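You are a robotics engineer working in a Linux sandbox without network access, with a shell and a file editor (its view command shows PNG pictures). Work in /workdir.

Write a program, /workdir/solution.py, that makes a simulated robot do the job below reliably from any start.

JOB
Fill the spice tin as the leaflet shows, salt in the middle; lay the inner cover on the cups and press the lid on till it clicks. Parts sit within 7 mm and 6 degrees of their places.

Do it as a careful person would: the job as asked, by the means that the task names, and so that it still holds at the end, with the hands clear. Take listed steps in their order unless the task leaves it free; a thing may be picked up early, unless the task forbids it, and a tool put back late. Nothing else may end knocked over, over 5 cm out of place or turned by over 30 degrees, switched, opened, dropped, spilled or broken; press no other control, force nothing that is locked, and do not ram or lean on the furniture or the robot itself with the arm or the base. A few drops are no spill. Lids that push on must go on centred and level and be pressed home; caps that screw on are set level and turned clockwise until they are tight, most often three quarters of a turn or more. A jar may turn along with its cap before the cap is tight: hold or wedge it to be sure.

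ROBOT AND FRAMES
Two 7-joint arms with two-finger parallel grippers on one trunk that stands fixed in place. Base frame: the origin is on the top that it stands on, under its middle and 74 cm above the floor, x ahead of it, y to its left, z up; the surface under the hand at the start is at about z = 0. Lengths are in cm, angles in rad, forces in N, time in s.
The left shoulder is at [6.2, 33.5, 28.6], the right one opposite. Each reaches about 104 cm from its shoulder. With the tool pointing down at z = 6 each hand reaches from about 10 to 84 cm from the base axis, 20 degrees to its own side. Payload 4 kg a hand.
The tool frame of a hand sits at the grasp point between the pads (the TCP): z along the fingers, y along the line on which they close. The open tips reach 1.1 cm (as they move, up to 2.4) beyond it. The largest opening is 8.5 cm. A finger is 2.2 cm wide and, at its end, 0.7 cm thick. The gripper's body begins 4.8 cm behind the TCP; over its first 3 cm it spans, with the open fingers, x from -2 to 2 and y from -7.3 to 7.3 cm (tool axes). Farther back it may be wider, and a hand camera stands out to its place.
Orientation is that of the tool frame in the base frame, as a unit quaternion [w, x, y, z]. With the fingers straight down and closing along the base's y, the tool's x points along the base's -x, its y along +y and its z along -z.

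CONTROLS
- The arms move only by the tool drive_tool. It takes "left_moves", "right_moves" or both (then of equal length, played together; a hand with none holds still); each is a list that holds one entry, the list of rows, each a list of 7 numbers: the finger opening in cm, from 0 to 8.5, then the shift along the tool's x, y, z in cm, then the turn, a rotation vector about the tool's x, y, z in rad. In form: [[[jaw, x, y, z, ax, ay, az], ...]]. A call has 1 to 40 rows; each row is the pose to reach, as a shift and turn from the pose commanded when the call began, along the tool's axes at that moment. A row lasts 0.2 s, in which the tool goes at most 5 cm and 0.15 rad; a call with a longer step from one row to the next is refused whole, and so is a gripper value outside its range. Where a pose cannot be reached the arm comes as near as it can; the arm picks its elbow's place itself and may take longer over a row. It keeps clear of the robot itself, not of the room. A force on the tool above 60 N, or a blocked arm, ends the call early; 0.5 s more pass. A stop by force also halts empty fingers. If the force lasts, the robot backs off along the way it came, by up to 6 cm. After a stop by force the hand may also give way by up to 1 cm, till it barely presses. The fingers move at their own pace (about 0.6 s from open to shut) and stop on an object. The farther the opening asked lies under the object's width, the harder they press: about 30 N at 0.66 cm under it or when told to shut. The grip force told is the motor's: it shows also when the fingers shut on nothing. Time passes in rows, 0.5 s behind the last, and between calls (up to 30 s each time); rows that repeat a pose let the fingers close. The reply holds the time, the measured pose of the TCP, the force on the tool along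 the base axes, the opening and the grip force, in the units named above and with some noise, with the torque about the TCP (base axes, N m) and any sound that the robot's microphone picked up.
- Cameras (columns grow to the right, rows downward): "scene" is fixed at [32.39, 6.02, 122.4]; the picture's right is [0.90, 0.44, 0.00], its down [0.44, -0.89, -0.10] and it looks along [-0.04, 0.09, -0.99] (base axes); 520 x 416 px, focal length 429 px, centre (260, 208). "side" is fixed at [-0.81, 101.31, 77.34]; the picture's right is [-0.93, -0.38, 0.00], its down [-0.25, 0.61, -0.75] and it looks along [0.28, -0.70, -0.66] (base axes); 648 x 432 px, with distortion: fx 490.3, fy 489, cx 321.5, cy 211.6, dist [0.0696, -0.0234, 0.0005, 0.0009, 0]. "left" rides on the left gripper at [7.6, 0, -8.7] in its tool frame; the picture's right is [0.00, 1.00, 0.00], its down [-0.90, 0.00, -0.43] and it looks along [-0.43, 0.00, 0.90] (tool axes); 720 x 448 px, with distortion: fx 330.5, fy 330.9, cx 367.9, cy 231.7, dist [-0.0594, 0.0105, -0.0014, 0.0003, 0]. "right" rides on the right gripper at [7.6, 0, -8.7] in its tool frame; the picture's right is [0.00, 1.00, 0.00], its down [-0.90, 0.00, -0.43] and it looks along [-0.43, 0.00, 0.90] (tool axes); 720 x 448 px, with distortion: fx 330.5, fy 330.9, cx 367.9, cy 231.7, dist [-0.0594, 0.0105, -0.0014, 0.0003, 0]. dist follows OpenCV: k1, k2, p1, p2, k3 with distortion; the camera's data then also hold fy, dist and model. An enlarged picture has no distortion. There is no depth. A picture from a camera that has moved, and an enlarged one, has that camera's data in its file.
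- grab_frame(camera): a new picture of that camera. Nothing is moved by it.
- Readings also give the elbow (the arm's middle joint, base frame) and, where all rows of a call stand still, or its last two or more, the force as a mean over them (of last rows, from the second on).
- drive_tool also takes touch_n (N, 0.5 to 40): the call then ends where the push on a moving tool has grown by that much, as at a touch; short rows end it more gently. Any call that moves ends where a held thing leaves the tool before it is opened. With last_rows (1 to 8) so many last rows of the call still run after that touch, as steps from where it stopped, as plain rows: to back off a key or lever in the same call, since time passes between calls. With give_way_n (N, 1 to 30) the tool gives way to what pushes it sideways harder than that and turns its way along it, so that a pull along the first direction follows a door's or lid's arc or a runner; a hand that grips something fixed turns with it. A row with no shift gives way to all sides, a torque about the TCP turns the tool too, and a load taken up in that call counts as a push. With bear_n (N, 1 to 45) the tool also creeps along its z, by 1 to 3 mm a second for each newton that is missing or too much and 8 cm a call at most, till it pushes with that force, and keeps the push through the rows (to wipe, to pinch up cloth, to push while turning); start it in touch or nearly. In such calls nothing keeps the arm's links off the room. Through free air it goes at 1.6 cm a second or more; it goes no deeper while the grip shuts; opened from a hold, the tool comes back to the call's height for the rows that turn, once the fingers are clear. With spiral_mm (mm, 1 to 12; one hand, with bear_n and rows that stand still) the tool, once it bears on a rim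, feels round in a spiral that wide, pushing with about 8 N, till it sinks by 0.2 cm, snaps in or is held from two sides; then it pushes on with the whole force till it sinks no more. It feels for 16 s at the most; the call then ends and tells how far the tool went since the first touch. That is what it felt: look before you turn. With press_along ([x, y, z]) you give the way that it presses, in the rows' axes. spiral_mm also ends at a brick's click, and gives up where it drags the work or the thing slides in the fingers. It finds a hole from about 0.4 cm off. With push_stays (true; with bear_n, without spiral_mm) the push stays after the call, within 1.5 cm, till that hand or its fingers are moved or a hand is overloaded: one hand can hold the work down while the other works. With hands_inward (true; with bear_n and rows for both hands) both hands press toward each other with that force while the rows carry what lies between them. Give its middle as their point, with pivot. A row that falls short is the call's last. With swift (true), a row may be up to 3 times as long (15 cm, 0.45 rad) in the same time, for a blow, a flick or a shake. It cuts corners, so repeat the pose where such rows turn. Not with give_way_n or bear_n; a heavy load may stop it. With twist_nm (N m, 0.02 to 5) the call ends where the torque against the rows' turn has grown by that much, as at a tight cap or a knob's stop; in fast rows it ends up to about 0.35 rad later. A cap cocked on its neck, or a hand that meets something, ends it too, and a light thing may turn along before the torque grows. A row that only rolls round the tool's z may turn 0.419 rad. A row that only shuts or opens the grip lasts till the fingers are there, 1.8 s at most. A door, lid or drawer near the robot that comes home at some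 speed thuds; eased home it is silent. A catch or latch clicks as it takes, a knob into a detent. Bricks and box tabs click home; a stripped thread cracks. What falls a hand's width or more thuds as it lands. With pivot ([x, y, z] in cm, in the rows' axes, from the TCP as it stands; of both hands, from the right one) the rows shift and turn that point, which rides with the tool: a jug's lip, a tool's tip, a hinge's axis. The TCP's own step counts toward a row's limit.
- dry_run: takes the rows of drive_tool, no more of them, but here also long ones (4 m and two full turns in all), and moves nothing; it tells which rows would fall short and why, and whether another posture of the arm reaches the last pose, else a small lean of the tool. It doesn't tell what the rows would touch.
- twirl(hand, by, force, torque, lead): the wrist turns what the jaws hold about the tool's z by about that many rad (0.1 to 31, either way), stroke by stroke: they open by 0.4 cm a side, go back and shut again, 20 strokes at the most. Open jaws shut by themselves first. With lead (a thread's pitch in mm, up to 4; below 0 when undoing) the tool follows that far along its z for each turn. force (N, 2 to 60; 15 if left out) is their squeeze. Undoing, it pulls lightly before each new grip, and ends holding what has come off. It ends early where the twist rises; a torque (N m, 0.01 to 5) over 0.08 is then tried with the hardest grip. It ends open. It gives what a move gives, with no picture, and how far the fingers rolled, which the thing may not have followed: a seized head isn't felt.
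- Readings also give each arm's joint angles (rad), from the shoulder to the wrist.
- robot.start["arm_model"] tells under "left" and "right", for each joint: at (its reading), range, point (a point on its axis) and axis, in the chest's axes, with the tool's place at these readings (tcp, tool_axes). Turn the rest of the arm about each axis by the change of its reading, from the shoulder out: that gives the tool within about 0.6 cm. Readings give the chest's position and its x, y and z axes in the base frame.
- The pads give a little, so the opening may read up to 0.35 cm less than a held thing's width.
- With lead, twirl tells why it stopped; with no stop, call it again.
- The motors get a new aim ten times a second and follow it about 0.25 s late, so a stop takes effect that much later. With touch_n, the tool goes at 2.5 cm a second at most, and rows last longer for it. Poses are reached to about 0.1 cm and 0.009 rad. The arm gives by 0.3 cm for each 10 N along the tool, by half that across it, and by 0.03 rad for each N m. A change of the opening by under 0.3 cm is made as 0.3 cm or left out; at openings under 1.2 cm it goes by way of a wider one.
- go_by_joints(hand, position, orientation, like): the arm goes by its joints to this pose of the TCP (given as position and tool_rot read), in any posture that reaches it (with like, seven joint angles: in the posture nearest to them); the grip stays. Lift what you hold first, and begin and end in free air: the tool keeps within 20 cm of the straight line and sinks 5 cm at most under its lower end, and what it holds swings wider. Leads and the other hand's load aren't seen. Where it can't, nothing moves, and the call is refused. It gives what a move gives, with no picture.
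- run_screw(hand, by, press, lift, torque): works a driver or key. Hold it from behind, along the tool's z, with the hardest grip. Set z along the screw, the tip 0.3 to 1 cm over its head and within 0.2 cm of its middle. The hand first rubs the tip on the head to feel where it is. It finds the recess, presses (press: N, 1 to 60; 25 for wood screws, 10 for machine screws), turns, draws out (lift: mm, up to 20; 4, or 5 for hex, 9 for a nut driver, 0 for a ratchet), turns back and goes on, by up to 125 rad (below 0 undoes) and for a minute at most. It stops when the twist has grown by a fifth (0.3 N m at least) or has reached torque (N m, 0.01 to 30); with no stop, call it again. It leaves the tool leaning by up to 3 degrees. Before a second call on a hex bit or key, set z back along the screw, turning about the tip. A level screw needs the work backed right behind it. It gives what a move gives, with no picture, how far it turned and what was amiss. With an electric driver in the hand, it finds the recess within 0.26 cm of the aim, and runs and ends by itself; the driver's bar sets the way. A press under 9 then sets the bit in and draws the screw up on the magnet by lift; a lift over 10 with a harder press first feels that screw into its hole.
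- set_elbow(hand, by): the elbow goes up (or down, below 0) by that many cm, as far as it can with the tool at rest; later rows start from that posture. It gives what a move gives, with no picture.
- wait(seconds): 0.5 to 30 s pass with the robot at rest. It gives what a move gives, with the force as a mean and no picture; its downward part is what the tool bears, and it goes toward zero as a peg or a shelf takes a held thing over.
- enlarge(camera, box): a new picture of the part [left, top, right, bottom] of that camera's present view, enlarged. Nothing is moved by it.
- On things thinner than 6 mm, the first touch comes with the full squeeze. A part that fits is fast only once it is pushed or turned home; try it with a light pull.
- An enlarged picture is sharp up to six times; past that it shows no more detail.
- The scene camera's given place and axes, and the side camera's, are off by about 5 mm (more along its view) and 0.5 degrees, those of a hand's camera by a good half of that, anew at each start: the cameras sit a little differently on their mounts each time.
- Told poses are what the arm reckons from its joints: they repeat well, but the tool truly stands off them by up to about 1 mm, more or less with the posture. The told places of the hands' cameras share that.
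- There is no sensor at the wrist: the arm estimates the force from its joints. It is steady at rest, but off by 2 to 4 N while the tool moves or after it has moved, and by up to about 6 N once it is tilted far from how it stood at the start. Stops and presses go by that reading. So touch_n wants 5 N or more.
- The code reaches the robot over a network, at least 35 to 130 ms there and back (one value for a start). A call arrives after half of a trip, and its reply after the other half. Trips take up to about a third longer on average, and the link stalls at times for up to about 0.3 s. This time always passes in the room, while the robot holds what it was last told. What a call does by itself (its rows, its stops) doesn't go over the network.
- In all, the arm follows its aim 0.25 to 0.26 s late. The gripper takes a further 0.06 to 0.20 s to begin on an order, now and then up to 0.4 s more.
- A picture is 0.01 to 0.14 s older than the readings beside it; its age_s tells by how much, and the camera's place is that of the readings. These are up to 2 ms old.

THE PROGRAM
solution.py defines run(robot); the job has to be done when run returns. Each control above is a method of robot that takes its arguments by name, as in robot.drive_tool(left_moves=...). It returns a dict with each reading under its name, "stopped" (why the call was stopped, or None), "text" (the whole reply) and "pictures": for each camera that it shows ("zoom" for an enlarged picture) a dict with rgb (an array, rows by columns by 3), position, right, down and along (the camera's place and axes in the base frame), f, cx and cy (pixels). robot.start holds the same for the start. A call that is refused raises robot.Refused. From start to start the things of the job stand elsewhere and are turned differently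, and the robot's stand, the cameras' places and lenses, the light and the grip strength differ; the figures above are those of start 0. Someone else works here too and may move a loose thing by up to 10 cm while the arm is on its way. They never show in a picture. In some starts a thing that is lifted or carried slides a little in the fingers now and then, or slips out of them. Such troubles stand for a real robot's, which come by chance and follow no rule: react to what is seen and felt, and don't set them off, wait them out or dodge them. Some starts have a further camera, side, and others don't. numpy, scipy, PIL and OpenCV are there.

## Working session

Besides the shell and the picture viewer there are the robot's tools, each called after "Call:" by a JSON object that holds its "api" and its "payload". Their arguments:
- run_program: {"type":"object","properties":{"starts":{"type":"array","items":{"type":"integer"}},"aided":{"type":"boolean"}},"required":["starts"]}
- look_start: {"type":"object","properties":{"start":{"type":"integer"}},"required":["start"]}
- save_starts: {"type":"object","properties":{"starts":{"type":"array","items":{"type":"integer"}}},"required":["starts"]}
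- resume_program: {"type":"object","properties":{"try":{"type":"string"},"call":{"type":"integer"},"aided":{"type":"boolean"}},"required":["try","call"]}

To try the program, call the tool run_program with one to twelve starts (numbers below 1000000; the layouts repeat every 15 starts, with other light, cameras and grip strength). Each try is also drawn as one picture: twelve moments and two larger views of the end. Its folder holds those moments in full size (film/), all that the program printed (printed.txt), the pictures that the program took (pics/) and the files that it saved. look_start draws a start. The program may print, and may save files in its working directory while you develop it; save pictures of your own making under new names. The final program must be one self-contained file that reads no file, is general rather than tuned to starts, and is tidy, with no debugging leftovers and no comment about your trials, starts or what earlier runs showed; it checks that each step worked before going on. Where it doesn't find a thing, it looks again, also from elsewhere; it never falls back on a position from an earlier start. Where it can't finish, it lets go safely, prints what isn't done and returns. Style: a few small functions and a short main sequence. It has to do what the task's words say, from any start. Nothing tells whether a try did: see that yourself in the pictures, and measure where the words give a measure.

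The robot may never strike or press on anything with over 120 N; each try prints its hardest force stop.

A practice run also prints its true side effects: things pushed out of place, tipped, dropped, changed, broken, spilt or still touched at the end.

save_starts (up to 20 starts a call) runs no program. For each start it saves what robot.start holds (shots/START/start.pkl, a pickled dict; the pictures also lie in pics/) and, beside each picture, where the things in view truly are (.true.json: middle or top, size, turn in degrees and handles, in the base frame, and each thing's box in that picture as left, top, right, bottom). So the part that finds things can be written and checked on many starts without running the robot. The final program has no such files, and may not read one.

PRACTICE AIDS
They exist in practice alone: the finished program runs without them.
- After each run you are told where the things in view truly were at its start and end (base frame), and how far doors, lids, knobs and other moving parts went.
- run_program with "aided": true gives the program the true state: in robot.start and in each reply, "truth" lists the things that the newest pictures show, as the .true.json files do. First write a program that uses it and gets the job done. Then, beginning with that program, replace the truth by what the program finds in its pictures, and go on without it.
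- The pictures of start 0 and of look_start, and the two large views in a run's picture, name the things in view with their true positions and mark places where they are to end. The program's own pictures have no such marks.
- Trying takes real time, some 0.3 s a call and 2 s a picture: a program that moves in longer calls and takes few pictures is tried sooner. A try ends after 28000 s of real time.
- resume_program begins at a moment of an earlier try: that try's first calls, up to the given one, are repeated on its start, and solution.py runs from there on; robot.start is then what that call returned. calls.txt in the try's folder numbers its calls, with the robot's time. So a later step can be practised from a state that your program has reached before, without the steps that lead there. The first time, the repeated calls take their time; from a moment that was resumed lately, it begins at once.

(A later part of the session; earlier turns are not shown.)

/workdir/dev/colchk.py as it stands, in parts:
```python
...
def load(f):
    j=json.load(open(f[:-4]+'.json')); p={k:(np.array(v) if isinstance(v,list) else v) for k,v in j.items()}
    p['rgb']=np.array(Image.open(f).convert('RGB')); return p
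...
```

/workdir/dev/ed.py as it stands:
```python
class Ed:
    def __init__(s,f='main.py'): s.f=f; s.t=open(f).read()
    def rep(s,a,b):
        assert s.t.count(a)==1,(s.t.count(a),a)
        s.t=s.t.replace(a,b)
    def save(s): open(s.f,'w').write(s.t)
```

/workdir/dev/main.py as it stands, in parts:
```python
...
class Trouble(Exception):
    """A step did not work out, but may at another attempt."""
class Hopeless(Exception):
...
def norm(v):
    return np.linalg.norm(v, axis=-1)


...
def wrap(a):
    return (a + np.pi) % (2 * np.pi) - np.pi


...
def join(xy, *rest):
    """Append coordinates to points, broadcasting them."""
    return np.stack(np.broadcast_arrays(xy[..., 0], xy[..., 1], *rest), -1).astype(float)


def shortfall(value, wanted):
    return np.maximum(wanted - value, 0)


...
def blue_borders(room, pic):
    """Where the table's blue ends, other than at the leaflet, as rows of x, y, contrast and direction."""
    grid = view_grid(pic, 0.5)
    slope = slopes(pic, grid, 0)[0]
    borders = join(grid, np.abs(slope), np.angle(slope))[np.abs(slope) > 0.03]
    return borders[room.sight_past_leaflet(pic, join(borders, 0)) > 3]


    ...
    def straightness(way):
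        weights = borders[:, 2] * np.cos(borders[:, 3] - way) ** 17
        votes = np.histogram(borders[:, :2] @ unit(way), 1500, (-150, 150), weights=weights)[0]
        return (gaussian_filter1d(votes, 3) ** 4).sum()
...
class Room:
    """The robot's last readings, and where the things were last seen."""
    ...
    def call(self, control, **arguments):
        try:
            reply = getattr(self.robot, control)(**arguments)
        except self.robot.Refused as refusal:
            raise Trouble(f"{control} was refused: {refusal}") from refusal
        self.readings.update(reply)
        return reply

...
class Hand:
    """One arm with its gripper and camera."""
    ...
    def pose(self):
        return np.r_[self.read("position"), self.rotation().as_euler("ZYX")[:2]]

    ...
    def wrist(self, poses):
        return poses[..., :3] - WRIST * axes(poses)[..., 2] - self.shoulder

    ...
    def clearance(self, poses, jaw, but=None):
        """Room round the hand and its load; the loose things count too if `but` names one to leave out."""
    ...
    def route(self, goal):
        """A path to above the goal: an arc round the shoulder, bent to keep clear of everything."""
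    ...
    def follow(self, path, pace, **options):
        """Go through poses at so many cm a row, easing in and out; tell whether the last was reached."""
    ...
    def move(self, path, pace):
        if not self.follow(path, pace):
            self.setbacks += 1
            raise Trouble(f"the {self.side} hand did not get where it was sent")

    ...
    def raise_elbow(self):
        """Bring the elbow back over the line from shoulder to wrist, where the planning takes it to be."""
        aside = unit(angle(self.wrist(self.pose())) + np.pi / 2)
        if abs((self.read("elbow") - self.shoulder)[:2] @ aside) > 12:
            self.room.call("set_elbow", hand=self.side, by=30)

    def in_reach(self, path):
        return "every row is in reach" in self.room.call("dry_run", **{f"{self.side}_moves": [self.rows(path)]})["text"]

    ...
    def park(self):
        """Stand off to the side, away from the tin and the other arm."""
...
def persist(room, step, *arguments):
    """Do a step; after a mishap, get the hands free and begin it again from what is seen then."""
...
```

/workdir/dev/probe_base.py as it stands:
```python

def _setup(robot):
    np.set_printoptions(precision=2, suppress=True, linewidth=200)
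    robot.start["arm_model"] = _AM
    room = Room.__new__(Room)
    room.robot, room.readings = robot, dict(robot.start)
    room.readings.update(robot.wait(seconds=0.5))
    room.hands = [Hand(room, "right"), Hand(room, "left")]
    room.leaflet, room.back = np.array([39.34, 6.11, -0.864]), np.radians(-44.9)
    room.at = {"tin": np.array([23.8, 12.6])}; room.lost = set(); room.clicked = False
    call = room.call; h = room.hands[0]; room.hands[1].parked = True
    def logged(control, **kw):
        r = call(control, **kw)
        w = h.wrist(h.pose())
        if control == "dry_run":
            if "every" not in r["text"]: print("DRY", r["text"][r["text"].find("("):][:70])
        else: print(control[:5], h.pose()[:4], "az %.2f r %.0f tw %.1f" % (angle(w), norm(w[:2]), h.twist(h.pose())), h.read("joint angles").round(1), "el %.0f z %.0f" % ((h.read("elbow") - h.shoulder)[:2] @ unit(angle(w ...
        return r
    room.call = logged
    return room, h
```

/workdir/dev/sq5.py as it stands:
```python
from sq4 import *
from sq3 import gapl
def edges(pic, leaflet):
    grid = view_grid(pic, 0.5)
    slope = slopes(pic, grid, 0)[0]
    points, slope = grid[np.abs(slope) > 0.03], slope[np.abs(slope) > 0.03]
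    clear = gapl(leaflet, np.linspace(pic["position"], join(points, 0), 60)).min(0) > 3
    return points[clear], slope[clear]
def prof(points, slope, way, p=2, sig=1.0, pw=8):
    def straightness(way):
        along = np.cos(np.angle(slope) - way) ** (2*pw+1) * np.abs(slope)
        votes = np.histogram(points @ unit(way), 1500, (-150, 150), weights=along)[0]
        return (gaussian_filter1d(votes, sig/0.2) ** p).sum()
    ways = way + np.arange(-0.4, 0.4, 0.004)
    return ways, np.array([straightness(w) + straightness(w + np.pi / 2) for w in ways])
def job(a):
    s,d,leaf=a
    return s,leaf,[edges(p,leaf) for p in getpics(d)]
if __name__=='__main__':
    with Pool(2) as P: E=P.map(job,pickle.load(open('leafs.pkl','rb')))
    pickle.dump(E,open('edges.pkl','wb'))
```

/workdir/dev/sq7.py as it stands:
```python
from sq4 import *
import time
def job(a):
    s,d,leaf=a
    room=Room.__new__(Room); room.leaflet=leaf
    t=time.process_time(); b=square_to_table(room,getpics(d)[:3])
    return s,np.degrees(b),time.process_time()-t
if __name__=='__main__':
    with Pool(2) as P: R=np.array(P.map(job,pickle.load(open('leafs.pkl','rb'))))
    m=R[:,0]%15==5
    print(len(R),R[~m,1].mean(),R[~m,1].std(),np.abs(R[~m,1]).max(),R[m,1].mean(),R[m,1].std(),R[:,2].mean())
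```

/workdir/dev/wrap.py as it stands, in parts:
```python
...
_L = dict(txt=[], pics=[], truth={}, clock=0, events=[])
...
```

Call:
{"api": "resume_program", "payload": {"try": "044_start5015", "call": 115}}

```text
start 5015: the program crashed; ended at 224 s after 7 calls; force stops 0; side effects: none; picture: runs/047_start5015/film.png
truly, at the start (base frame, cm): spice tin middle [23.7, 12.6, 3.7], turned -137.0 degrees; salt cup middle [18.2, 35.0, 2.3], turned -118.0 degrees; turmeric cup middle [2.3, 15.8, 2.3], turned -112.0 degrees; chilli cup middle [36.0, 21.0, 2.3], turned -130.0 degrees; coriander cup middle [9.6, 5.7, 2.3], turned -157.0 degrees; mustard seed cup middle [41.1, 27.8, 2.3], turned -149.0 degrees; fennel cup middle [27.6, 29.2, 2.3], turned -133.0 degrees; cumin cup middle [-7.1, 9.3, 2.3], turned -126.0 degrees; inner cover middle [52.2, 41.8, 1.0], turned -169.0 degrees; window lid middle [-5.4, -19.2, 1.9], turned -140.0 degrees; leaflet middle [46.1, -0.9, 13.3], turned -139.0 degrees
truly, at the end (base frame, cm): spice tin middle [23.8, 12.6, 3.7], turned -137.0 degrees; salt cup middle [18.2, 35.0, 2.3], turned -118.0 degrees; turmeric cup middle [22.2, 6.8, 2.7], turned -24.0 degrees; chilli cup middle [28.0, 8.3, 2.7], turned 154.0 degrees; coriander cup middle [29.7, 14.1, 2.7], turned -153.0 degrees; mustard seed cup middle [41.1, 27.8, 2.3], turned -149.0 degrees; fennel cup middle [27.6, 29.2, 2.3], turned -133.0 degrees; cumin cup middle [-7.1, 9.3, 2.3], turned -126.0 degrees; inner cover middle [52.2, 41.8, 1.0], turned -169.0 degrees; window lid middle [-5.4, -19.2, 1.9], turned -140.0 degrees; leaflet middle [46.1, -0.9, 13.3], turned -139.0 degrees
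drive [  2.73 -13.17  14.46  -0.49] az 1.73 r 20 tw -2.2 [ 2.7  1.2  2.3  2.5 -0.8  1.7 -0.5] el 31 z 43  
set_e [  2.75 -13.19  14.51  -0.49] az 1.73 r 20 tw -2.2 [ 3.1  0.5  1.9  2.5 -0.6  0.9 -1.2] el 21 z 64  ['1']
drive [ 9.48 -7.77 16.88 -0.07] az 1.43 r 25 tw -1.5 [ 2.7  0.4  1.6  2.3 -0.5  0.9 -0.9] el 14 z 68  
set_e [ 9.5  -7.74 16.88 -0.07] az 1.43 r 25 tw -1.5 [ 2.1  0.1  0.8  2.3 -0.1  0.8 -1.4] el 2 z 70  ['1']
drive [16.16  2.21 18.75  0.7 ] az 1.29 r 37 tw -0.6 [ 1.8  0.3  0.6  2.  -0.2  0.9 -0.3] el 5 z 68  
drive [23.76 12.68 17.08  1.31] az 1.20 r 49 tw 0.1 [ 1.4  0.6  0.4  1.6 -0.2  1.   0.3] el 5 z 64  
park 0
Traceback (most recent call last):
  File "solution.py", line 1143, in run
    h.travel = travel; h.parked = False; h.park(); h.raise_elbow()
                                         ~~~~~~^^
  File "solution.py", line 673, in park
    self.travel(poses, self.strain(poses, self.jaw) + 3 * np.abs(azimuth) + 3 * cramped - 0.5 * away)
    ~~~~~~~~~~~^^^^^^^^^^^^^^^^^^^^^^^^^^^^^^^^^^^^^^^^^^^^^^^^^^^^^^^^^^^^^^^^^^^^^^^^^^^^^^^^^^^^^^
  File "solution.py", line 1139, in travel
    h.in_reach(path)
    ~~~~~~~~~~^^^^^^
  File "solution.py", line 644, in in_reach
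    return "every row is in reach" in self.room.call("dry_run", **{f"{self.side}_moves": [self.rows(path)]})["text"]
                                                                                          ~~~~~~~~~^^^^^^
  File "solution.py", line 580, in rows
    turn = (back * Rotation.from_matrix(axes(path))).as_rotvec()
                                        ~~~~^^^^^^
  File "solution.py", line 104, in axes
    angles = join(poses[..., 3:], np.pi).reshape(-1, 3)
                  ~~~~~^^^^^^^^^
TypeError: 'NoneType' object is not subscriptable
```

```bash
cd /workdir; cat > dev/probe2.py <<'EOF'
def run(robot):
    room, h = _setup(robot)
    goal = np.array([23.8, 12.6, 17, 1.31, 0])
    log = room.call
    def quiet(control, **kw): return Room.call(room, control, **kw)
    def back():
        room.call = quiet
        for part in np.array_split(h.route(goal), 4):
            h.follow(part, 3.5); h.raise_elbow()
        room.call = log
    for k in range(4):
        back()
        def travel(poses, costs):
            poses, costs = poses.reshape(-1, 5), costs.flatten()
            for i in range(12):
                g, costs[costs.argmin()] = poses[costs.argmin()], np.inf
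                path = h.route(g)
                print("  goal", g, path is not None)
                if path is not None and h.in_reach(np.vstack([path, g])): break
                costs += shortfall(norm(h.wrist(poses) - h.wrist(g)), 10)
            for part in np.array_split(path, 4):
                h.follow(part, 3.5)
                if k >= 2: h.raise_elbow()
        print("park", k)
        h.travel = travel; h.parked = False; h.park(); h.raise_elbow()
EOF
cat dev/main.py dev/am5015.py dev/probe_base.py dev/probe2.py > solution.py
```

```text
(no output)
```

Call:
{"api": "resume_program", "payload": {"try": "044_start5015", "call": 115}}

```text
start 5015: the program crashed; ended at 295 s after 31 calls; force stops 0; side effects: none; picture: runs/048_start5015/film.png
truly, at the start (base frame, cm): spice tin middle [23.7, 12.6, 3.7], turned -137.0 degrees; salt cup middle [18.2, 35.0, 2.3], turned -118.0 degrees; turmeric cup middle [2.3, 15.8, 2.3], turned -112.0 degrees; chilli cup middle [36.0, 21.0, 2.3], turned -130.0 degrees; coriander cup middle [9.6, 5.7, 2.3], turned -157.0 degrees; mustard seed cup middle [41.1, 27.8, 2.3], turned -149.0 degrees; fennel cup middle [27.6, 29.2, 2.3], turned -133.0 degrees; cumin cup middle [-7.1, 9.3, 2.3], turned -126.0 degrees; inner cover middle [52.2, 41.8, 1.0], turned -169.0 degrees; window lid middle [-5.4, -19.2, 1.9], turned -140.0 degrees; leaflet middle [46.1, -0.9, 13.3], turned -139.0 degrees
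truly, at the end (base frame, cm): spice tin middle [23.8, 12.6, 3.7], turned -137.0 degrees; salt cup middle [18.2, 35.0, 2.3], turned -118.0 degrees; turmeric cup middle [22.2, 6.8, 2.7], turned -24.0 degrees; chilli cup middle [28.0, 8.3, 2.7], turned 154.0 degrees; coriander cup middle [29.7, 14.1, 2.7], turned -153.0 degrees; mustard seed cup middle [41.1, 27.8, 2.3], turned -149.0 degrees; fennel cup middle [27.6, 29.2, 2.3], turned -133.0 degrees; cumin cup middle [-7.1, 9.3, 2.3], turned -126.0 degrees; inner cover middle [52.2, 41.8, 1.0], turned -169.0 degrees; window lid middle [-5.4, -19.2, 1.9], turned -140.0 degrees
    0.  ] False
  goal [-10.46 -55.63  20.    -2.2    0.  ] False
  goal [-16.41 -16.23  20.     2.5    0.  ] True
drive [ 7.16 -9.65 14.47 -0.38] az 1.52 r 23 tw -1.9 [ 2.1  0.1  0.7  2.4 -0.1  0.7 -1.7] el 2 z 70  
drive [ -3.04 -14.87  14.46   0.29] az 2.04 r 20 tw -1.8 [ 2.4  0.   0.4  2.5 -0.   0.6 -1.7] el -0 z 71  
drive [-14.12 -16.3   17.67   1.78] az 2.45 r 26 tw -0.7 [ 2.6  0.1  0.2  2.3 -0.   0.8 -0.6] el -0 z 70  
drive [-16.35 -16.3   20.06   2.5 ] az 2.50 r 28 tw 0.0 [ 2.5  0.1  0.   2.2 -0.   0.9  0. ] el -0 z 70  
park 2
  goal [-12.64 -53.87  20.    -2.3    0.  ] False
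  goal [-22.82 -54.53  20.    -2.5    0.  ] False
  goal [-15.17 -62.1   20.    -2.2    0.  ] False
  goal [-17.97 -47.42  20.    -2.6    0.  ] False
  goal [-10.46 -55.63  20.    -2.2    0.  ] False
  goal [-16.41 -16.23  20.     2.5    0.  ] True
DRY (row 8: the arm would meet the robot's body; short by 4.7 cm and 0.122
  goal [-20.53 -57.31  20.    -2.4    0.  ] False
  goal [-22.82 -11.45  20.     2.5    0.  ] True
drive [ 8.27 -8.28 14.41 -0.28] az 1.47 r 25 tw -1.8 [ 2.1  0.1  0.7  2.4 -0.2  0.7 -1.6] el 3 z 70  
drive [ -0.98 -14.17  14.46  -0.45] az 1.92 r 20 tw -2.4 [ 2.4  0.   0.5  2.5 -0.   0.6 -2.3] el -0 z 71  
drive [-12.56 -13.92  14.97   0.55] az 2.34 r 27 tw -1.8 [ 2.6  0.2  0.3  2.3 -0.1  0.7 -1.7] el 1 z 70  
drive [-22.74 -11.43  20.09   2.5 ] az 2.50 r 36 tw 0.0 [ 2.5  0.2 -0.1  1.9  0.   0.9 -0. ] el -1 z 69  
Traceback (most recent call last):
AttributeError: 'NoneType' object has no attribute 'shape'

During handling of the above exception, another exception occurred:

Traceback (most recent call last):
  File "solution.py", line 1139, in run
    back()
    ~~~~^^
  File "solution.py", line 1135, in back
    for part in np.array_split(h.route(goal), 4):
                ~~~~~~~~~~~~~~^^^^^^^^^^^^^^^^^^
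TypeError: object of type 'NoneType' has no len()
```

```bash
cd /workdir/dev; python3 - <<'EOF'
from ed import Ed
e=Ed()
e.rep('''        self.load = self.hold = self.load_offset = None  # what is held, how, and where its foot is in the tool frame
''','''        self.load = self.hold = self.load_offset = None  # what is held, how, and where its foot is in the tool frame
        self.last_route = self.pose()[None]
''')
e.rep('''                self.move(path, 3.5)
                return goal
''','''                self.last_route = path
                self.move(path, 3.5)
                return goal
''')
e.rep('''        self.setbacks += 1
        raise Trouble(f"the {self.side} hand finds no way")
''','''        self.setbacks += 1
        self.back_out()
        raise Trouble(f"the {self.side} hand finds no way")

    def back_out(self):
        """Go back a stretch of the last route, in case the arm has got itself cornered."""
        offsets = self.last_route - self.pose()
        nearest = (norm(offsets[:, :3]) + 5 * np.abs(wrap(offsets[:, 3]))).argmin()
        stretch = self.last_route[nearest::-1][:6]
        if not self.parked and self.clearance(stretch, self.jaw).min() > 0.2:
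            self.follow(stretch, 2)
''')
e.save()
EOF
cat > sq8.py <<'EOF'
from sq5 import *
E=pickle.load(open('edges.pkl','rb'))
def job(a):
    s,leaf,es=a
    true=np.radians(-45 if s%15==5 else 0); out=[s]
    r4=[prof(*e,leaf[2],p=4,sig=0.6) for e in es[:3]]; w=r4[0][0]
    r2=[prof(*e,leaf[2],p=2,sig=0.6) for e in es[:3]]
    j4=prof(np.vstack([e[0] for e in es[:3]]),np.concatenate([e[1] for e in es[:3]]),leaf[2],p=4,sig=0.6)[1]
    for sc,p in ((sum(x[1] for x in r4),4),(sum(x[1] for x in r2),2),(sum(x[1]**0.5 for x in r4),2),(sum(x[1]**0.25 for x in r4),1),(j4,4)):
        b=w[sc.argmax()]; out+=[np.degrees(b-true),(sc[np.abs(w-b)>0.1].max()/sc.max())**(1/p)]
    return out
if __name__=='__main__':
    with Pool(2) as P: R=np.array(P.map(job,E))
    for k,n in enumerate(['sum4','sum2','sqrt4','root4','joint4']):
        print(n,'sd %.2f max %.2f'%(R[:,1+2*k].std(),np.abs(R[:,1+2*k]).max()),np.sort(R[:,2+2*k])[-4:].round(2))
EOF
time python3 sq8.py; cat main.py wrap.py > ../solution.py
```

```text
sum4 sd 0.28 max 0.80 [0.64 0.64 0.64 0.65]
sum2 sd 0.28 max 0.80 [0.78 0.8  0.81 0.85]
sqrt4 sd 0.26 max 0.80 [0.63 0.63 0.64 0.68]
root4 sd 0.25 max 0.80 [0.64 0.64 0.66 0.71]
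joint4 sd 0.32 max 1.38 [0.64 0.66 0.68 0.72]
real	2m28.623s
user	4m52.348s
sys	0m0.574s
```

```bash
cd /workdir/dev; python3 - <<'EOF'
from ed import Ed
e=Ed()
e.rep('''        if not self.parked and self.clearance(stretch, self.jaw).min() > 0.2:''','''        if self.clearance(stretch, self.jaw).min() > 0.2:''')
e.rep('''    def straightness(way):
''','''    def straightness(borders, way):
''')
e.rep('''    borders = np.vstack([blue_borders(room, pic) for pic in pics])
    ways = room.leaflet[2] + np.arange(-0.4, 0.4, 0.004)
    return max(ways, key=lambda way: straightness(way) + straightness(way + np.pi / 2))
''','''    seen, ways = [blue_borders(room, pic) for pic in pics], room.leaflet[2] + np.arange(-0.4, 0.4, 0.004)
    return max(ways, key=lambda way: sum(straightness(b, way) + straightness(b, way + np.pi / 2) for b in seen))
''')
e.save()
EOF
awk 'length>120' main.py; python3 sq7.py
cat > res5015.py <<'EOF'

def _run(robot):
    robot.start["arm_model"] = _AM
    room = Room.__new__(Room)
    room.robot, room.readings = robot, dict(robot.start)
    room.readings.update(robot.wait(seconds=0.5))
    room.hands = [Hand(room, "right"), Hand(room, "left")]
    room.leaflet, room.back = np.array([39.34, 6.11, -0.864]), np.radians(-44.9)
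    A = dict(tin=[23.8, 12.6], coriander=[29.7, 14.1], chilli=[28.0, 8.3], turmeric=[22.2, 6.8], cumin=[-7.1, 9.3], fennel=[27.6, 29.2], mustard=[41.1, 27.8], salt=[18.2, 35.0], cover=[52.2, 41.8], lid=[-5.4, -19.2])
    room.at = {k: np.array(v) for k, v in A.items()}
    room.lost, room.fallen, room.tried, room.clicked, room.stirred = set(), {}, [], False, False
    room.hands[1].parked = True
    h = room.hands[0]; here = h.pose(); real = h.pose
    h.pose = lambda: np.array([23.8, 12.6, 17, 1.31, 0])
    routes = [r for r in (h.route(np.array([-16.41, -16.23, 20, 2.5, 0])) for _ in range(8)) if r is not None]
    h.pose = real
    h.last_route = min(routes, key=lambda r: (norm(r[:, :3] - here[:3]) + 5 * np.abs(wrap(r[:, 3] - here[3]))).min())
    persist(room, h.park)
    print("\n".join(l[:175] for l in _L["txt"]))
EOF
cat main.py wrap.py am5015.py res5015.py > ../solution.py
```

```text
159 0.007366600223262262 0.2820943739348997 0.8021409131833043 -45.03448269728257 0.22918311805232908 0.8074063756981128
```

Call:
{"api": "resume_program", "payload": {"try": "044_start5015", "call": 115}}

```text
start 5015: the program ran to its end; ended at 239 s after 15 calls; force stops 0; side effects: none; picture: runs/049_start5015/film.png
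truly, at the start (base frame, cm): spice tin middle [23.7, 12.6, 3.7], turned -137.0 degrees; salt cup middle [18.2, 35.0, 2.3], turned -118.0 degrees; turmeric cup middle [2.3, 15.8, 2.3], turned -112.0 degrees; chilli cup middle [36.0, 21.0, 2.3], turned -130.0 degrees; coriander cup middle [9.6, 5.7, 2.3], turned -157.0 degrees; mustard seed cup middle [41.1, 27.8, 2.3], turned -149.0 degrees; fennel cup middle [27.6, 29.2, 2.3], turned -133.0 degrees; cumin cup middle [-7.1, 9.3, 2.3], turned -126.0 degrees; inner cover middle [52.2, 41.8, 1.0], turned -169.0 degrees; window lid middle [-5.4, -19.2, 1.9], turned -140.0 degrees; leaflet middle [46.1, -0.9, 13.3], turned -139.0 degrees
truly, at the end (base frame, cm): spice tin middle [23.8, 12.6, 3.7], turned -137.0 degrees; salt cup middle [18.2, 35.0, 2.3], turned -118.0 degrees; turmeric cup middle [22.2, 6.8, 2.7], turned -24.0 degrees; chilli cup middle [28.0, 8.3, 2.7], turned 154.0 degrees; coriander cup middle [29.7, 14.1, 2.7], turned -153.0 degrees; mustard seed cup middle [41.1, 27.8, 2.3], turned -149.0 degrees; fennel cup middle [27.6, 29.2, 2.3], turned -133.0 degrees; cumin cup middle [-7.1, 9.3, 2.3], turned -126.0 degrees; inner cover middle [52.2, 41.8, 1.0], turned -169.0 degrees; window lid middle [-5.4, -19.2, 1.9], turned -140.0 degrees
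 212.1 ELBOW
 212.1 #1 park right [-11.12 -14.49  14.42  -0.05   0.  ] w 8.52 gf 0.1 F [0.7 0.3 0.7] q [ 3.1  1.5  2.4  2.4 -0.9  2.  -0.5] el 27 
 212.1 DRY park right hand would fall short: row 3, 4, 5, 6, 7, 8, 9, 10, 11, 12, 13, 14, 15, 16, 17, 18, 19, 20, 21, 22, 23, 24, 25, 26 (row 3: joint 1, 6 at its end (1 is at
 212.1 DRY park right hand would fall short: row 2, 3, 4, 5, 6, 7, 8, 9, 10, 11, 12, 13, 14, 15, 16, 17, 18, 19, 20, 21, 22, 23, 24, 25, 26 (row 2: joint 1, 6 at its end (1 is
 212.1 DRY park right hand would fall short: row 2, 3, 4, 5, 6, 7, 8, 9, 10, 11, 12, 13, 14, 15, 16, 17, 18, 19, 20, 21, 22, 23, 24, 25, 26 (row 2: joint 1, 6 at its end (1 is
 218.3 #5 park right [ -0.42 -14.03  14.53  -0.46   0.01] w 8.52 gf 0.0 F [ 0.1  1.2 -0.3] q [ 2.7  1.3  2.4  2.5 -0.7  1.8 -0.5] el 29 
 218.3 TROUBLE park the right hand finds no way
 220.3 ELBOW
 220.3 #6 park right [ -0.4  -14.04  14.53  -0.46   0.  ] w 8.52 gf 0.1 F [ 0.5 -1.   0.5] q [ 3.1  0.9  2.1  2.5 -0.8  1.3 -1. ] el 29 
 220.3 DRY park right hand would fall short: row 15, 16, 17, 18, 19, 20, 21, 22, 23, 24, 25, 26 (row 15: joint 1, 6 at its end (1 is at the shoulder); short by 0.5 cm and 0.10
 220.3 DRY park right hand would fall short: row 12, 13, 14, 15, 16, 17, 18, 19, 20, 21, 22, 23, 24, 25, 26 (row 12: joint 1, 6 at its end (1 is at the shoulder); short by 1.3
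 220.3 DRY park right hand would fall short: row 11, 12, 13, 14, 15, 16, 17, 18, 19, 20, 21, 22, 23, 24, 25, 26 (row 11: joint 1, 6 at its end (1 is at the shoulder); short by
 225.8 #10 park right [  8.13 -10.07  14.5   -0.29  -0.  ] w 8.52 gf 0.1 F [-0.5 -0.8  0.5] q [ 2.7  0.7  1.8  2.4 -0.8  1.1 -0.6] el 25 
 225.8 TROUBLE park the right hand finds no way
 228.1 ELBOW
 228.1 #11 park right [  8.1  -10.09  14.51  -0.29  -0.  ] w 8.52 gf 0.1 F [ 1.7 -1.   0.7] q [ 2.6  0.2  1.4  2.4 -0.3  0.7 -1.3] el 8 
 234.5 #13 park right [-12.18 -16.32  14.44   0.83  -0.  ] w 8.52 gf 0.0 F [ 0.9 -0.1 -0.4] q [ 2.6  0.1  0.3  2.4 -0.   0.7 -1.5] el 1 
 238.5 #14 park right [-16.3  -16.22  20.04   2.5   -0.01] w 8.52 gf 0.1 F [ 0.6 -0.6  0.7] q [ 2.4  0.1 -0.1  2.2  0.   0.9  0. ] el -1 
events: ['218s the right hand finds no way', '226s the right hand finds no way'] dry 6 elbow 3
```

```bash
cd /workdir/dev; cp main.py main_v8.py; cat main.py wrap.py > ../solution.py; python3 audit.py ../runs/044_start* | cut -c1-90; cp m1.png m2.png
```

```text
5012 grips 12 searches at ['045'] printed ''
5013 grips 12 searches at ['210'] printed ''
5014 grips 13 searches at ['126'] printed ''
5015 grips 4 searches at [] printed 'Not finished: the right hand finds no way. Not in pla
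5018 grips 14 searches at ['102', '117', '245'] printed ''
5019 grips 11 searches at [] printed ''
5022 grips 11 searches at ['095'] printed ''
5027 grips 14 searches at ['052', '149', '272', '303', '373'] printed ''
5028 grips 12 searches at [] printed ''
5029 grips 12 searches at ['053', '283'] printed ''
5030 grips 11 searches at [] printed ''
5033 grips 11 searches at [] printed ''
```

Call:
{"api": "run_program", "payload": {"starts": [5015,5045,5060,5075,5090,5105,5120,5135], "aided": false}}

```text
start 5015: the program ran to its end; ended at 616 s after 325 calls; force stops 0; side effects: none; picture: runs/050_start5015/film.png
truly, at the start (base frame, cm): spice tin middle [23.7, 12.6, 3.7], turned -137.0 degrees; salt cup middle [18.2, 35.0, 2.3], turned -118.0 degrees; turmeric cup middle [2.3, 15.8, 2.3], turned -112.0 degrees; chilli cup middle [36.0, 21.0, 2.3], turned -130.0 degrees; coriander cup middle [9.6, 5.7, 2.3], turned -157.0 degrees; mustard seed cup middle [41.1, 27.8, 2.3], turned -149.0 degrees; fennel cup middle [27.6, 29.2, 2.3], turned -133.0 degrees; cumin cup middle [-7.1, 9.3, 2.3], turned -126.0 degrees; inner cover middle [52.2, 41.8, 1.0], turned -169.0 degrees; window lid middle [-5.4, -19.2, 1.9], turned -140.0 degrees; leaflet middle [46.1, -0.9, 13.3], turned -139.0 degrees
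truly, at the end (base frame, cm): spice tin middle [23.6, 12.5, 3.7], turned -137.0 degrees; turmeric cup middle [21.9, 6.7, 2.7], turned -4.0 degrees; chilli cup middle [27.8, 8.3, 2.7], turned 155.0 degrees; coriander cup middle [29.4, 14.0, 2.7], turned -154.0 degrees; mustard seed cup middle [25.2, 18.3, 2.7], turned 110.0 degrees; fennel cup middle [19.4, 16.8, 2.7], turned -75.0 degrees; cumin cup middle [17.7, 11.1, 2.7], turned 130.0 degrees; inner cover middle [23.4, 12.4, 5.9], turned 131.0 degrees; window lid middle [23.6, 12.5, 8.1], turned -125.0 degrees
events: ['151s the turmeric is not where it was', '543s the lid has slid in the fingers'] dry 3 elbow 1

start 5045: the program ran to its end; ended at 550 s after 281 calls; force stops 0; side effects: none; picture: runs/050_start5045/film.png
truly, at the start (base frame, cm): spice tin middle [23.7, 12.6, 3.7], turned -137.0 degrees; salt cup middle [18.2, 35.0, 2.3], turned -118.0 degrees; turmeric cup middle [2.3, 15.8, 2.3], turned -112.0 degrees; chilli cup middle [36.0, 21.0, 2.3], turned -130.0 degrees; coriander cup middle [9.6, 5.7, 2.3], turned -157.0 degrees; mustard seed cup middle [41.1, 27.8, 2.3], turned -149.0 degrees; fennel cup middle [27.6, 29.2, 2.3], turned -133.0 degrees; cumin cup middle [-7.1, 9.3, 2.3], turned -126.0 degrees; inner cover middle [52.2, 41.8, 1.0], turned -169.0 degrees; window lid middle [-5.4, -19.2, 1.9], turned -140.0 degrees; leaflet middle [46.1, -0.9, 13.3], turned -139.0 degrees
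truly, at the end (base frame, cm): spice tin middle [23.8, 12.5, 3.7], turned -137.0 degrees; salt cup middle [23.7, 12.6, 2.7], turned 138.0 degrees; turmeric cup middle [22.2, 6.7, 2.7], turned 54.0 degrees; chilli cup middle [28.0, 8.3, 2.7], turned 154.0 degrees; coriander cup middle [29.6, 14.1, 2.7], turned -153.0 degrees; mustard seed cup middle [25.1, 18.4, 2.7], turned 109.0 degrees; fennel cup middle [19.6, 16.7, 2.7], turned -75.0 degrees; cumin cup middle [18.0, 11.1, 2.7], turned 131.0 degrees; inner cover middle [23.7, 12.4, 5.9], turned 131.0 degrees; window lid middle [23.8, 12.5, 8.1], turned 160.0 degrees
events: [] dry 2 elbow 2

start 5060: the program ran to its end; ended at 569 s after 302 calls; force stops 0; side effects: none; picture: runs/050_start5060/film.png
truly, at the start (base frame, cm): spice tin middle [23.7, 12.6, 3.7], turned -137.0 degrees; salt cup middle [18.2, 35.0, 2.3], turned -118.0 degrees; turmeric cup middle [2.3, 15.8, 2.3], turned -112.0 degrees; chilli cup middle [36.0, 21.0, 2.3], turned -130.0 degrees; coriander cup middle [9.6, 5.7, 2.3], turned -157.0 degrees; mustard seed cup middle [41.1, 27.8, 2.3], turned -149.0 degrees; fennel cup middle [27.6, 29.2, 2.3], turned -133.0 degrees; cumin cup middle [-7.1, 9.3, 2.3], turned -126.0 degrees; inner cover middle [52.2, 41.8, 1.0], turned -169.0 degrees; window lid middle [-5.4, -19.2, 1.9], turned -140.0 degrees; leaflet middle [46.1, -0.9, 13.3], turned -139.0 degrees
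truly, at the end (base frame, cm): spice tin middle [23.9, 12.8, 3.7], turned -137.0 degrees; turmeric cup middle [22.6, 7.0, 2.7], turned -95.0 degrees; chilli cup middle [28.3, 8.8, 2.7], turned 154.0 degrees; coriander cup middle [29.7, 14.4, 2.7], turned -154.0 degrees; mustard seed cup middle [25.6, 18.6, 2.7], turned 122.0 degrees; fennel cup middle [19.8, 16.9, 2.7], turned -75.0 degrees; cumin cup middle [18.2, 11.2, 2.7], turned 117.0 degrees; inner cover middle [24.0, 12.9, 5.9], turned 131.0 degrees; window lid middle [23.9, 12.8, 8.1], turned 175.0 degrees
events: ['12s the right hand finds no way', '16s the right hand finds no way', '21s the right hand finds no way', '25s the right hand finds no way', '456s the cover is not where it was'] dry 12 elbow 2

start 5075: the program ran to its end; ended at 681 s after 375 calls; force stops 0; side effects: none; picture: runs/050_start5075/film.png
truly, at the start (base frame, cm): spice tin middle [23.7, 12.6, 3.7], turned -137.0 degrees; salt cup middle [18.2, 35.0, 2.3], turned -118.0 degrees; turmeric cup middle [2.3, 15.8, 2.3], turned -112.0 degrees; chilli cup middle [36.0, 21.0, 2.3], turned -130.0 degrees; coriander cup middle [9.6, 5.7, 2.3], turned -157.0 degrees; mustard seed cup middle [41.1, 27.8, 2.3], turned -149.0 degrees; fennel cup middle [27.6, 29.2, 2.3], turned -133.0 degrees; cumin cup middle [-7.1, 9.3, 2.3], turned -126.0 degrees; inner cover middle [52.2, 41.8, 1.0], turned -169.0 degrees; window lid middle [-5.4, -19.2, 1.9], turned -140.0 degrees; leaflet middle [46.1, -0.9, 13.3], turned -139.0 degrees
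truly, at the end (base frame, cm): spice tin middle [23.7, 12.6, 3.7], turned -137.0 degrees; turmeric cup middle [21.8, 6.8, 2.7], turned 103.0 degrees; chilli cup middle [27.7, 8.2, 2.7], turned 154.0 degrees; coriander cup middle [29.4, 14.0, 2.7], turned 160.0 degrees; mustard seed cup middle [25.4, 18.3, 2.7], turned 125.0 degrees; fennel cup middle [19.6, 16.8, 2.7], turned -76.0 degrees; cumin cup middle [17.8, 11.3, 2.7], turned 129.0 degrees; inner cover middle [23.7, 12.5, 5.9], turned 124.0 degrees; window lid middle [23.7, 12.6, 8.1], turned 160.0 degrees
events: ['109s the coriander is not in the fingers', '234s the turmeric is not where it was', 'reseat turmeric 0.14', '527s the cover is not in the fingers'] dry 1 elbow 1

start 5090: the program ran to its end; ended at 694 s after 389 calls; force stops 0; side effects: none; picture: runs/050_start5090/film.png
truly, at the start (base frame, cm): spice tin middle [23.7, 12.6, 3.7], turned -137.0 degrees; salt cup middle [18.2, 35.0, 2.3], turned -118.0 degrees; turmeric cup middle [2.3, 15.8, 2.3], turned -112.0 degrees; chilli cup middle [36.0, 21.0, 2.3], turned -130.0 degrees; coriander cup middle [9.6, 5.7, 2.3], turned -157.0 degrees; mustard seed cup middle [41.1, 27.8, 2.3], turned -149.0 degrees; fennel cup middle [27.6, 29.2, 2.3], turned -133.0 degrees; cumin cup middle [-7.1, 9.3, 2.3], turned -126.0 degrees; inner cover middle [52.2, 41.8, 1.0], turned -169.0 degrees; window lid middle [-5.4, -19.2, 1.9], turned -140.0 degrees; leaflet middle [46.1, -0.9, 13.3], turned -139.0 degrees
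truly, at the end (base frame, cm): spice tin middle [23.5, 12.7, 3.7], turned -138.0 degrees; salt cup middle [23.6, 12.6, 2.7], turned 33.0 degrees; turmeric cup middle [22.0, 6.9, 2.7], turned 177.0 degrees; chilli cup middle [27.7, 8.4, 2.7], turned 146.0 degrees; coriander cup middle [29.3, 14.2, 2.7], turned -99.0 degrees; mustard seed cup middle [25.1, 18.4, 2.7], turned 121.0 degrees; fennel cup middle [19.4, 16.9, 2.7], turned -61.0 degrees; cumin cup middle [17.7, 11.1, 2.7], turned 129.0 degrees; inner cover middle [23.6, 12.5, 5.9], turned 130.0 degrees; window lid middle [23.5, 12.7, 8.1], turned -125.0 degrees
events: ['92s the coriander is not in the fingers', 'reseat coriander 4.77', '138s the chilli is not in the fingers', '328s the fennel is not in the fingers', '440s the salt is not in the fingers', '530s the cover is not where it was', '590s the lid is not where it was', '619s the lid has slid in the fingers'] dry 7 elbow 1

start 5105: the program ran to its end; ended at 716 s after 379 calls; force stops 0; side effects: none; picture: runs/050_start5105/film.png
truly, at the start (base frame, cm): spice tin middle [23.7, 12.6, 3.7], turned -137.0 degrees; salt cup middle [18.2, 35.0, 2.3], turned -118.0 degrees; turmeric cup middle [2.3, 15.8, 2.3], turned -112.0 degrees; chilli cup middle [36.0, 21.0, 2.3], turned -130.0 degrees; coriander cup middle [9.6, 5.7, 2.3], turned -157.0 degrees; mustard seed cup middle [41.1, 27.8, 2.3], turned -149.0 degrees; fennel cup middle [27.6, 29.2, 2.3], turned -133.0 degrees; cumin cup middle [-7.1, 9.3, 2.3], turned -126.0 degrees; inner cover middle [52.2, 41.8, 1.0], turned -169.0 degrees; window lid middle [-5.4, -19.2, 1.9], turned -140.0 degrees; leaflet middle [46.1, -0.9, 13.3], turned -139.0 degrees
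truly, at the end (base frame, cm): spice tin middle [23.6, 12.5, 3.7], turned -137.0 degrees; salt cup middle [23.7, 12.3, 2.7], turned 34.0 degrees; turmeric cup middle [22.0, 6.6, 2.7], turned 19.0 degrees; chilli cup middle [27.8, 8.2, 2.7], turned 177.0 degrees; coriander cup middle [29.3, 14.0, 2.7], turned -131.0 degrees; mustard seed cup middle [25.1, 18.2, 2.7], turned 121.0 degrees; fennel cup middle [19.5, 16.6, 2.7], turned -75.0 degrees; cumin cup middle [17.8, 10.8, 2.7], turned 130.0 degrees; inner cover middle [23.6, 12.4, 5.9], turned 128.0 degrees; window lid middle [23.6, 12.5, 8.1], turned -141.0 degrees
events: ['12s the right hand finds no way', '17s the right hand finds no way', '22s the right hand finds no way', '101s the coriander is not where it was', '150s the chilli is not in the fingers', '161s the tin is not where it was', '179s the chilli is not in the fingers', '188s the tin is not where it was', '238s the turmeric is not where it was', '642s the lid has slid in the fingers', '648s the lid is not in the fingers'] dry 11 elbow 0

start 5120: the program ran to its end; ended at 541 s after 281 calls; force stops 0; side effects: none; picture: runs/050_start5120/film.png
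truly, at the start (base frame, cm): spice tin middle [23.7, 12.6, 3.7], turned -137.0 degrees; salt cup middle [18.2, 35.0, 2.3], turned -118.0 degrees; turmeric cup middle [2.3, 15.8, 2.3], turned -112.0 degrees; chilli cup middle [36.0, 21.0, 2.3], turned -130.0 degrees; coriander cup middle [9.6, 5.7, 2.3], turned -157.0 degrees; mustard seed cup middle [41.1, 27.8, 2.3], turned -149.0 degrees; fennel cup middle [27.6, 29.2, 2.3], turned -133.0 degrees; cumin cup middle [-7.1, 9.3, 2.3], turned -126.0 degrees; inner cover middle [52.2, 41.8, 1.0], turned -169.0 degrees; window lid middle [-5.4, -19.2, 1.9], turned -140.0 degrees; leaflet middle [46.1, -0.9, 13.3], turned -139.0 degrees
truly, at the end (base frame, cm): spice tin middle [23.5, 12.6, 3.7], turned -137.0 degrees; turmeric cup middle [22.0, 6.8, 2.7], turned -94.0 degrees; chilli cup middle [27.8, 8.4, 2.7], turned 154.0 degrees; coriander cup middle [29.2, 14.2, 2.7], turned -155.0 degrees; mustard seed cup middle [25.0, 18.4, 2.7], turned 110.0 degrees; fennel cup middle [19.4, 16.6, 2.7], turned -43.0 degrees; cumin cup middle [17.7, 11.1, 2.7], turned 131.0 degrees; inner cover middle [23.5, 12.5, 5.9], turned 130.0 degrees; window lid middle [23.5, 12.6, 8.1], turned 175.0 degrees
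events: [] dry 2 elbow 4

start 5135: the program ran to its end; ended at 607 s after 337 calls; force stops 0; side effects: none; picture: runs/050_start5135/film.png
truly, at the start (base frame, cm): spice tin middle [23.7, 12.6, 3.7], turned -137.0 degrees; salt cup middle [18.2, 35.0, 2.3], turned -118.0 degrees; turmeric cup middle [2.3, 15.8, 2.3], turned -112.0 degrees; chilli cup middle [36.0, 21.0, 2.3], turned -130.0 degrees; coriander cup middle [9.6, 5.7, 2.3], turned -157.0 degrees; mustard seed cup middle [41.1, 27.8, 2.3], turned -149.0 degrees; fennel cup middle [27.6, 29.2, 2.3], turned -133.0 degrees; cumin cup middle [-7.1, 9.3, 2.3], turned -126.0 degrees; inner cover middle [52.2, 41.8, 1.0], turned -169.0 degrees; window lid middle [-5.4, -19.2, 1.9], turned -140.0 degrees; leaflet middle [46.1, -0.9, 13.3], turned -139.0 degrees
truly, at the end (base frame, cm): spice tin middle [23.7, 12.6, 3.7], turned -137.0 degrees; salt cup middle [23.6, 12.6, 2.7], turned 26.0 degrees; turmeric cup middle [22.1, 6.9, 2.7], turned -82.0 degrees; chilli cup middle [27.9, 8.2, 2.7], turned 147.0 degrees; coriander cup middle [29.5, 14.0, 2.7], turned -154.0 degrees; mustard seed cup middle [25.5, 18.3, 2.7], turned 121.0 degrees; fennel cup middle [19.7, 16.9, 2.7], turned -75.0 degrees; cumin cup middle [17.9, 11.0, 2.7], turned 117.0 degrees; inner cover middle [23.7, 12.5, 5.9], turned 126.0 degrees; window lid middle [23.7, 12.6, 8.1], turned 160.0 degrees
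events: ['12s the right hand finds no way', '16s the right hand finds no way', '371s the salt is not in the fingers', '490s the cover caught on its way in'] dry 12 elbow 3
```

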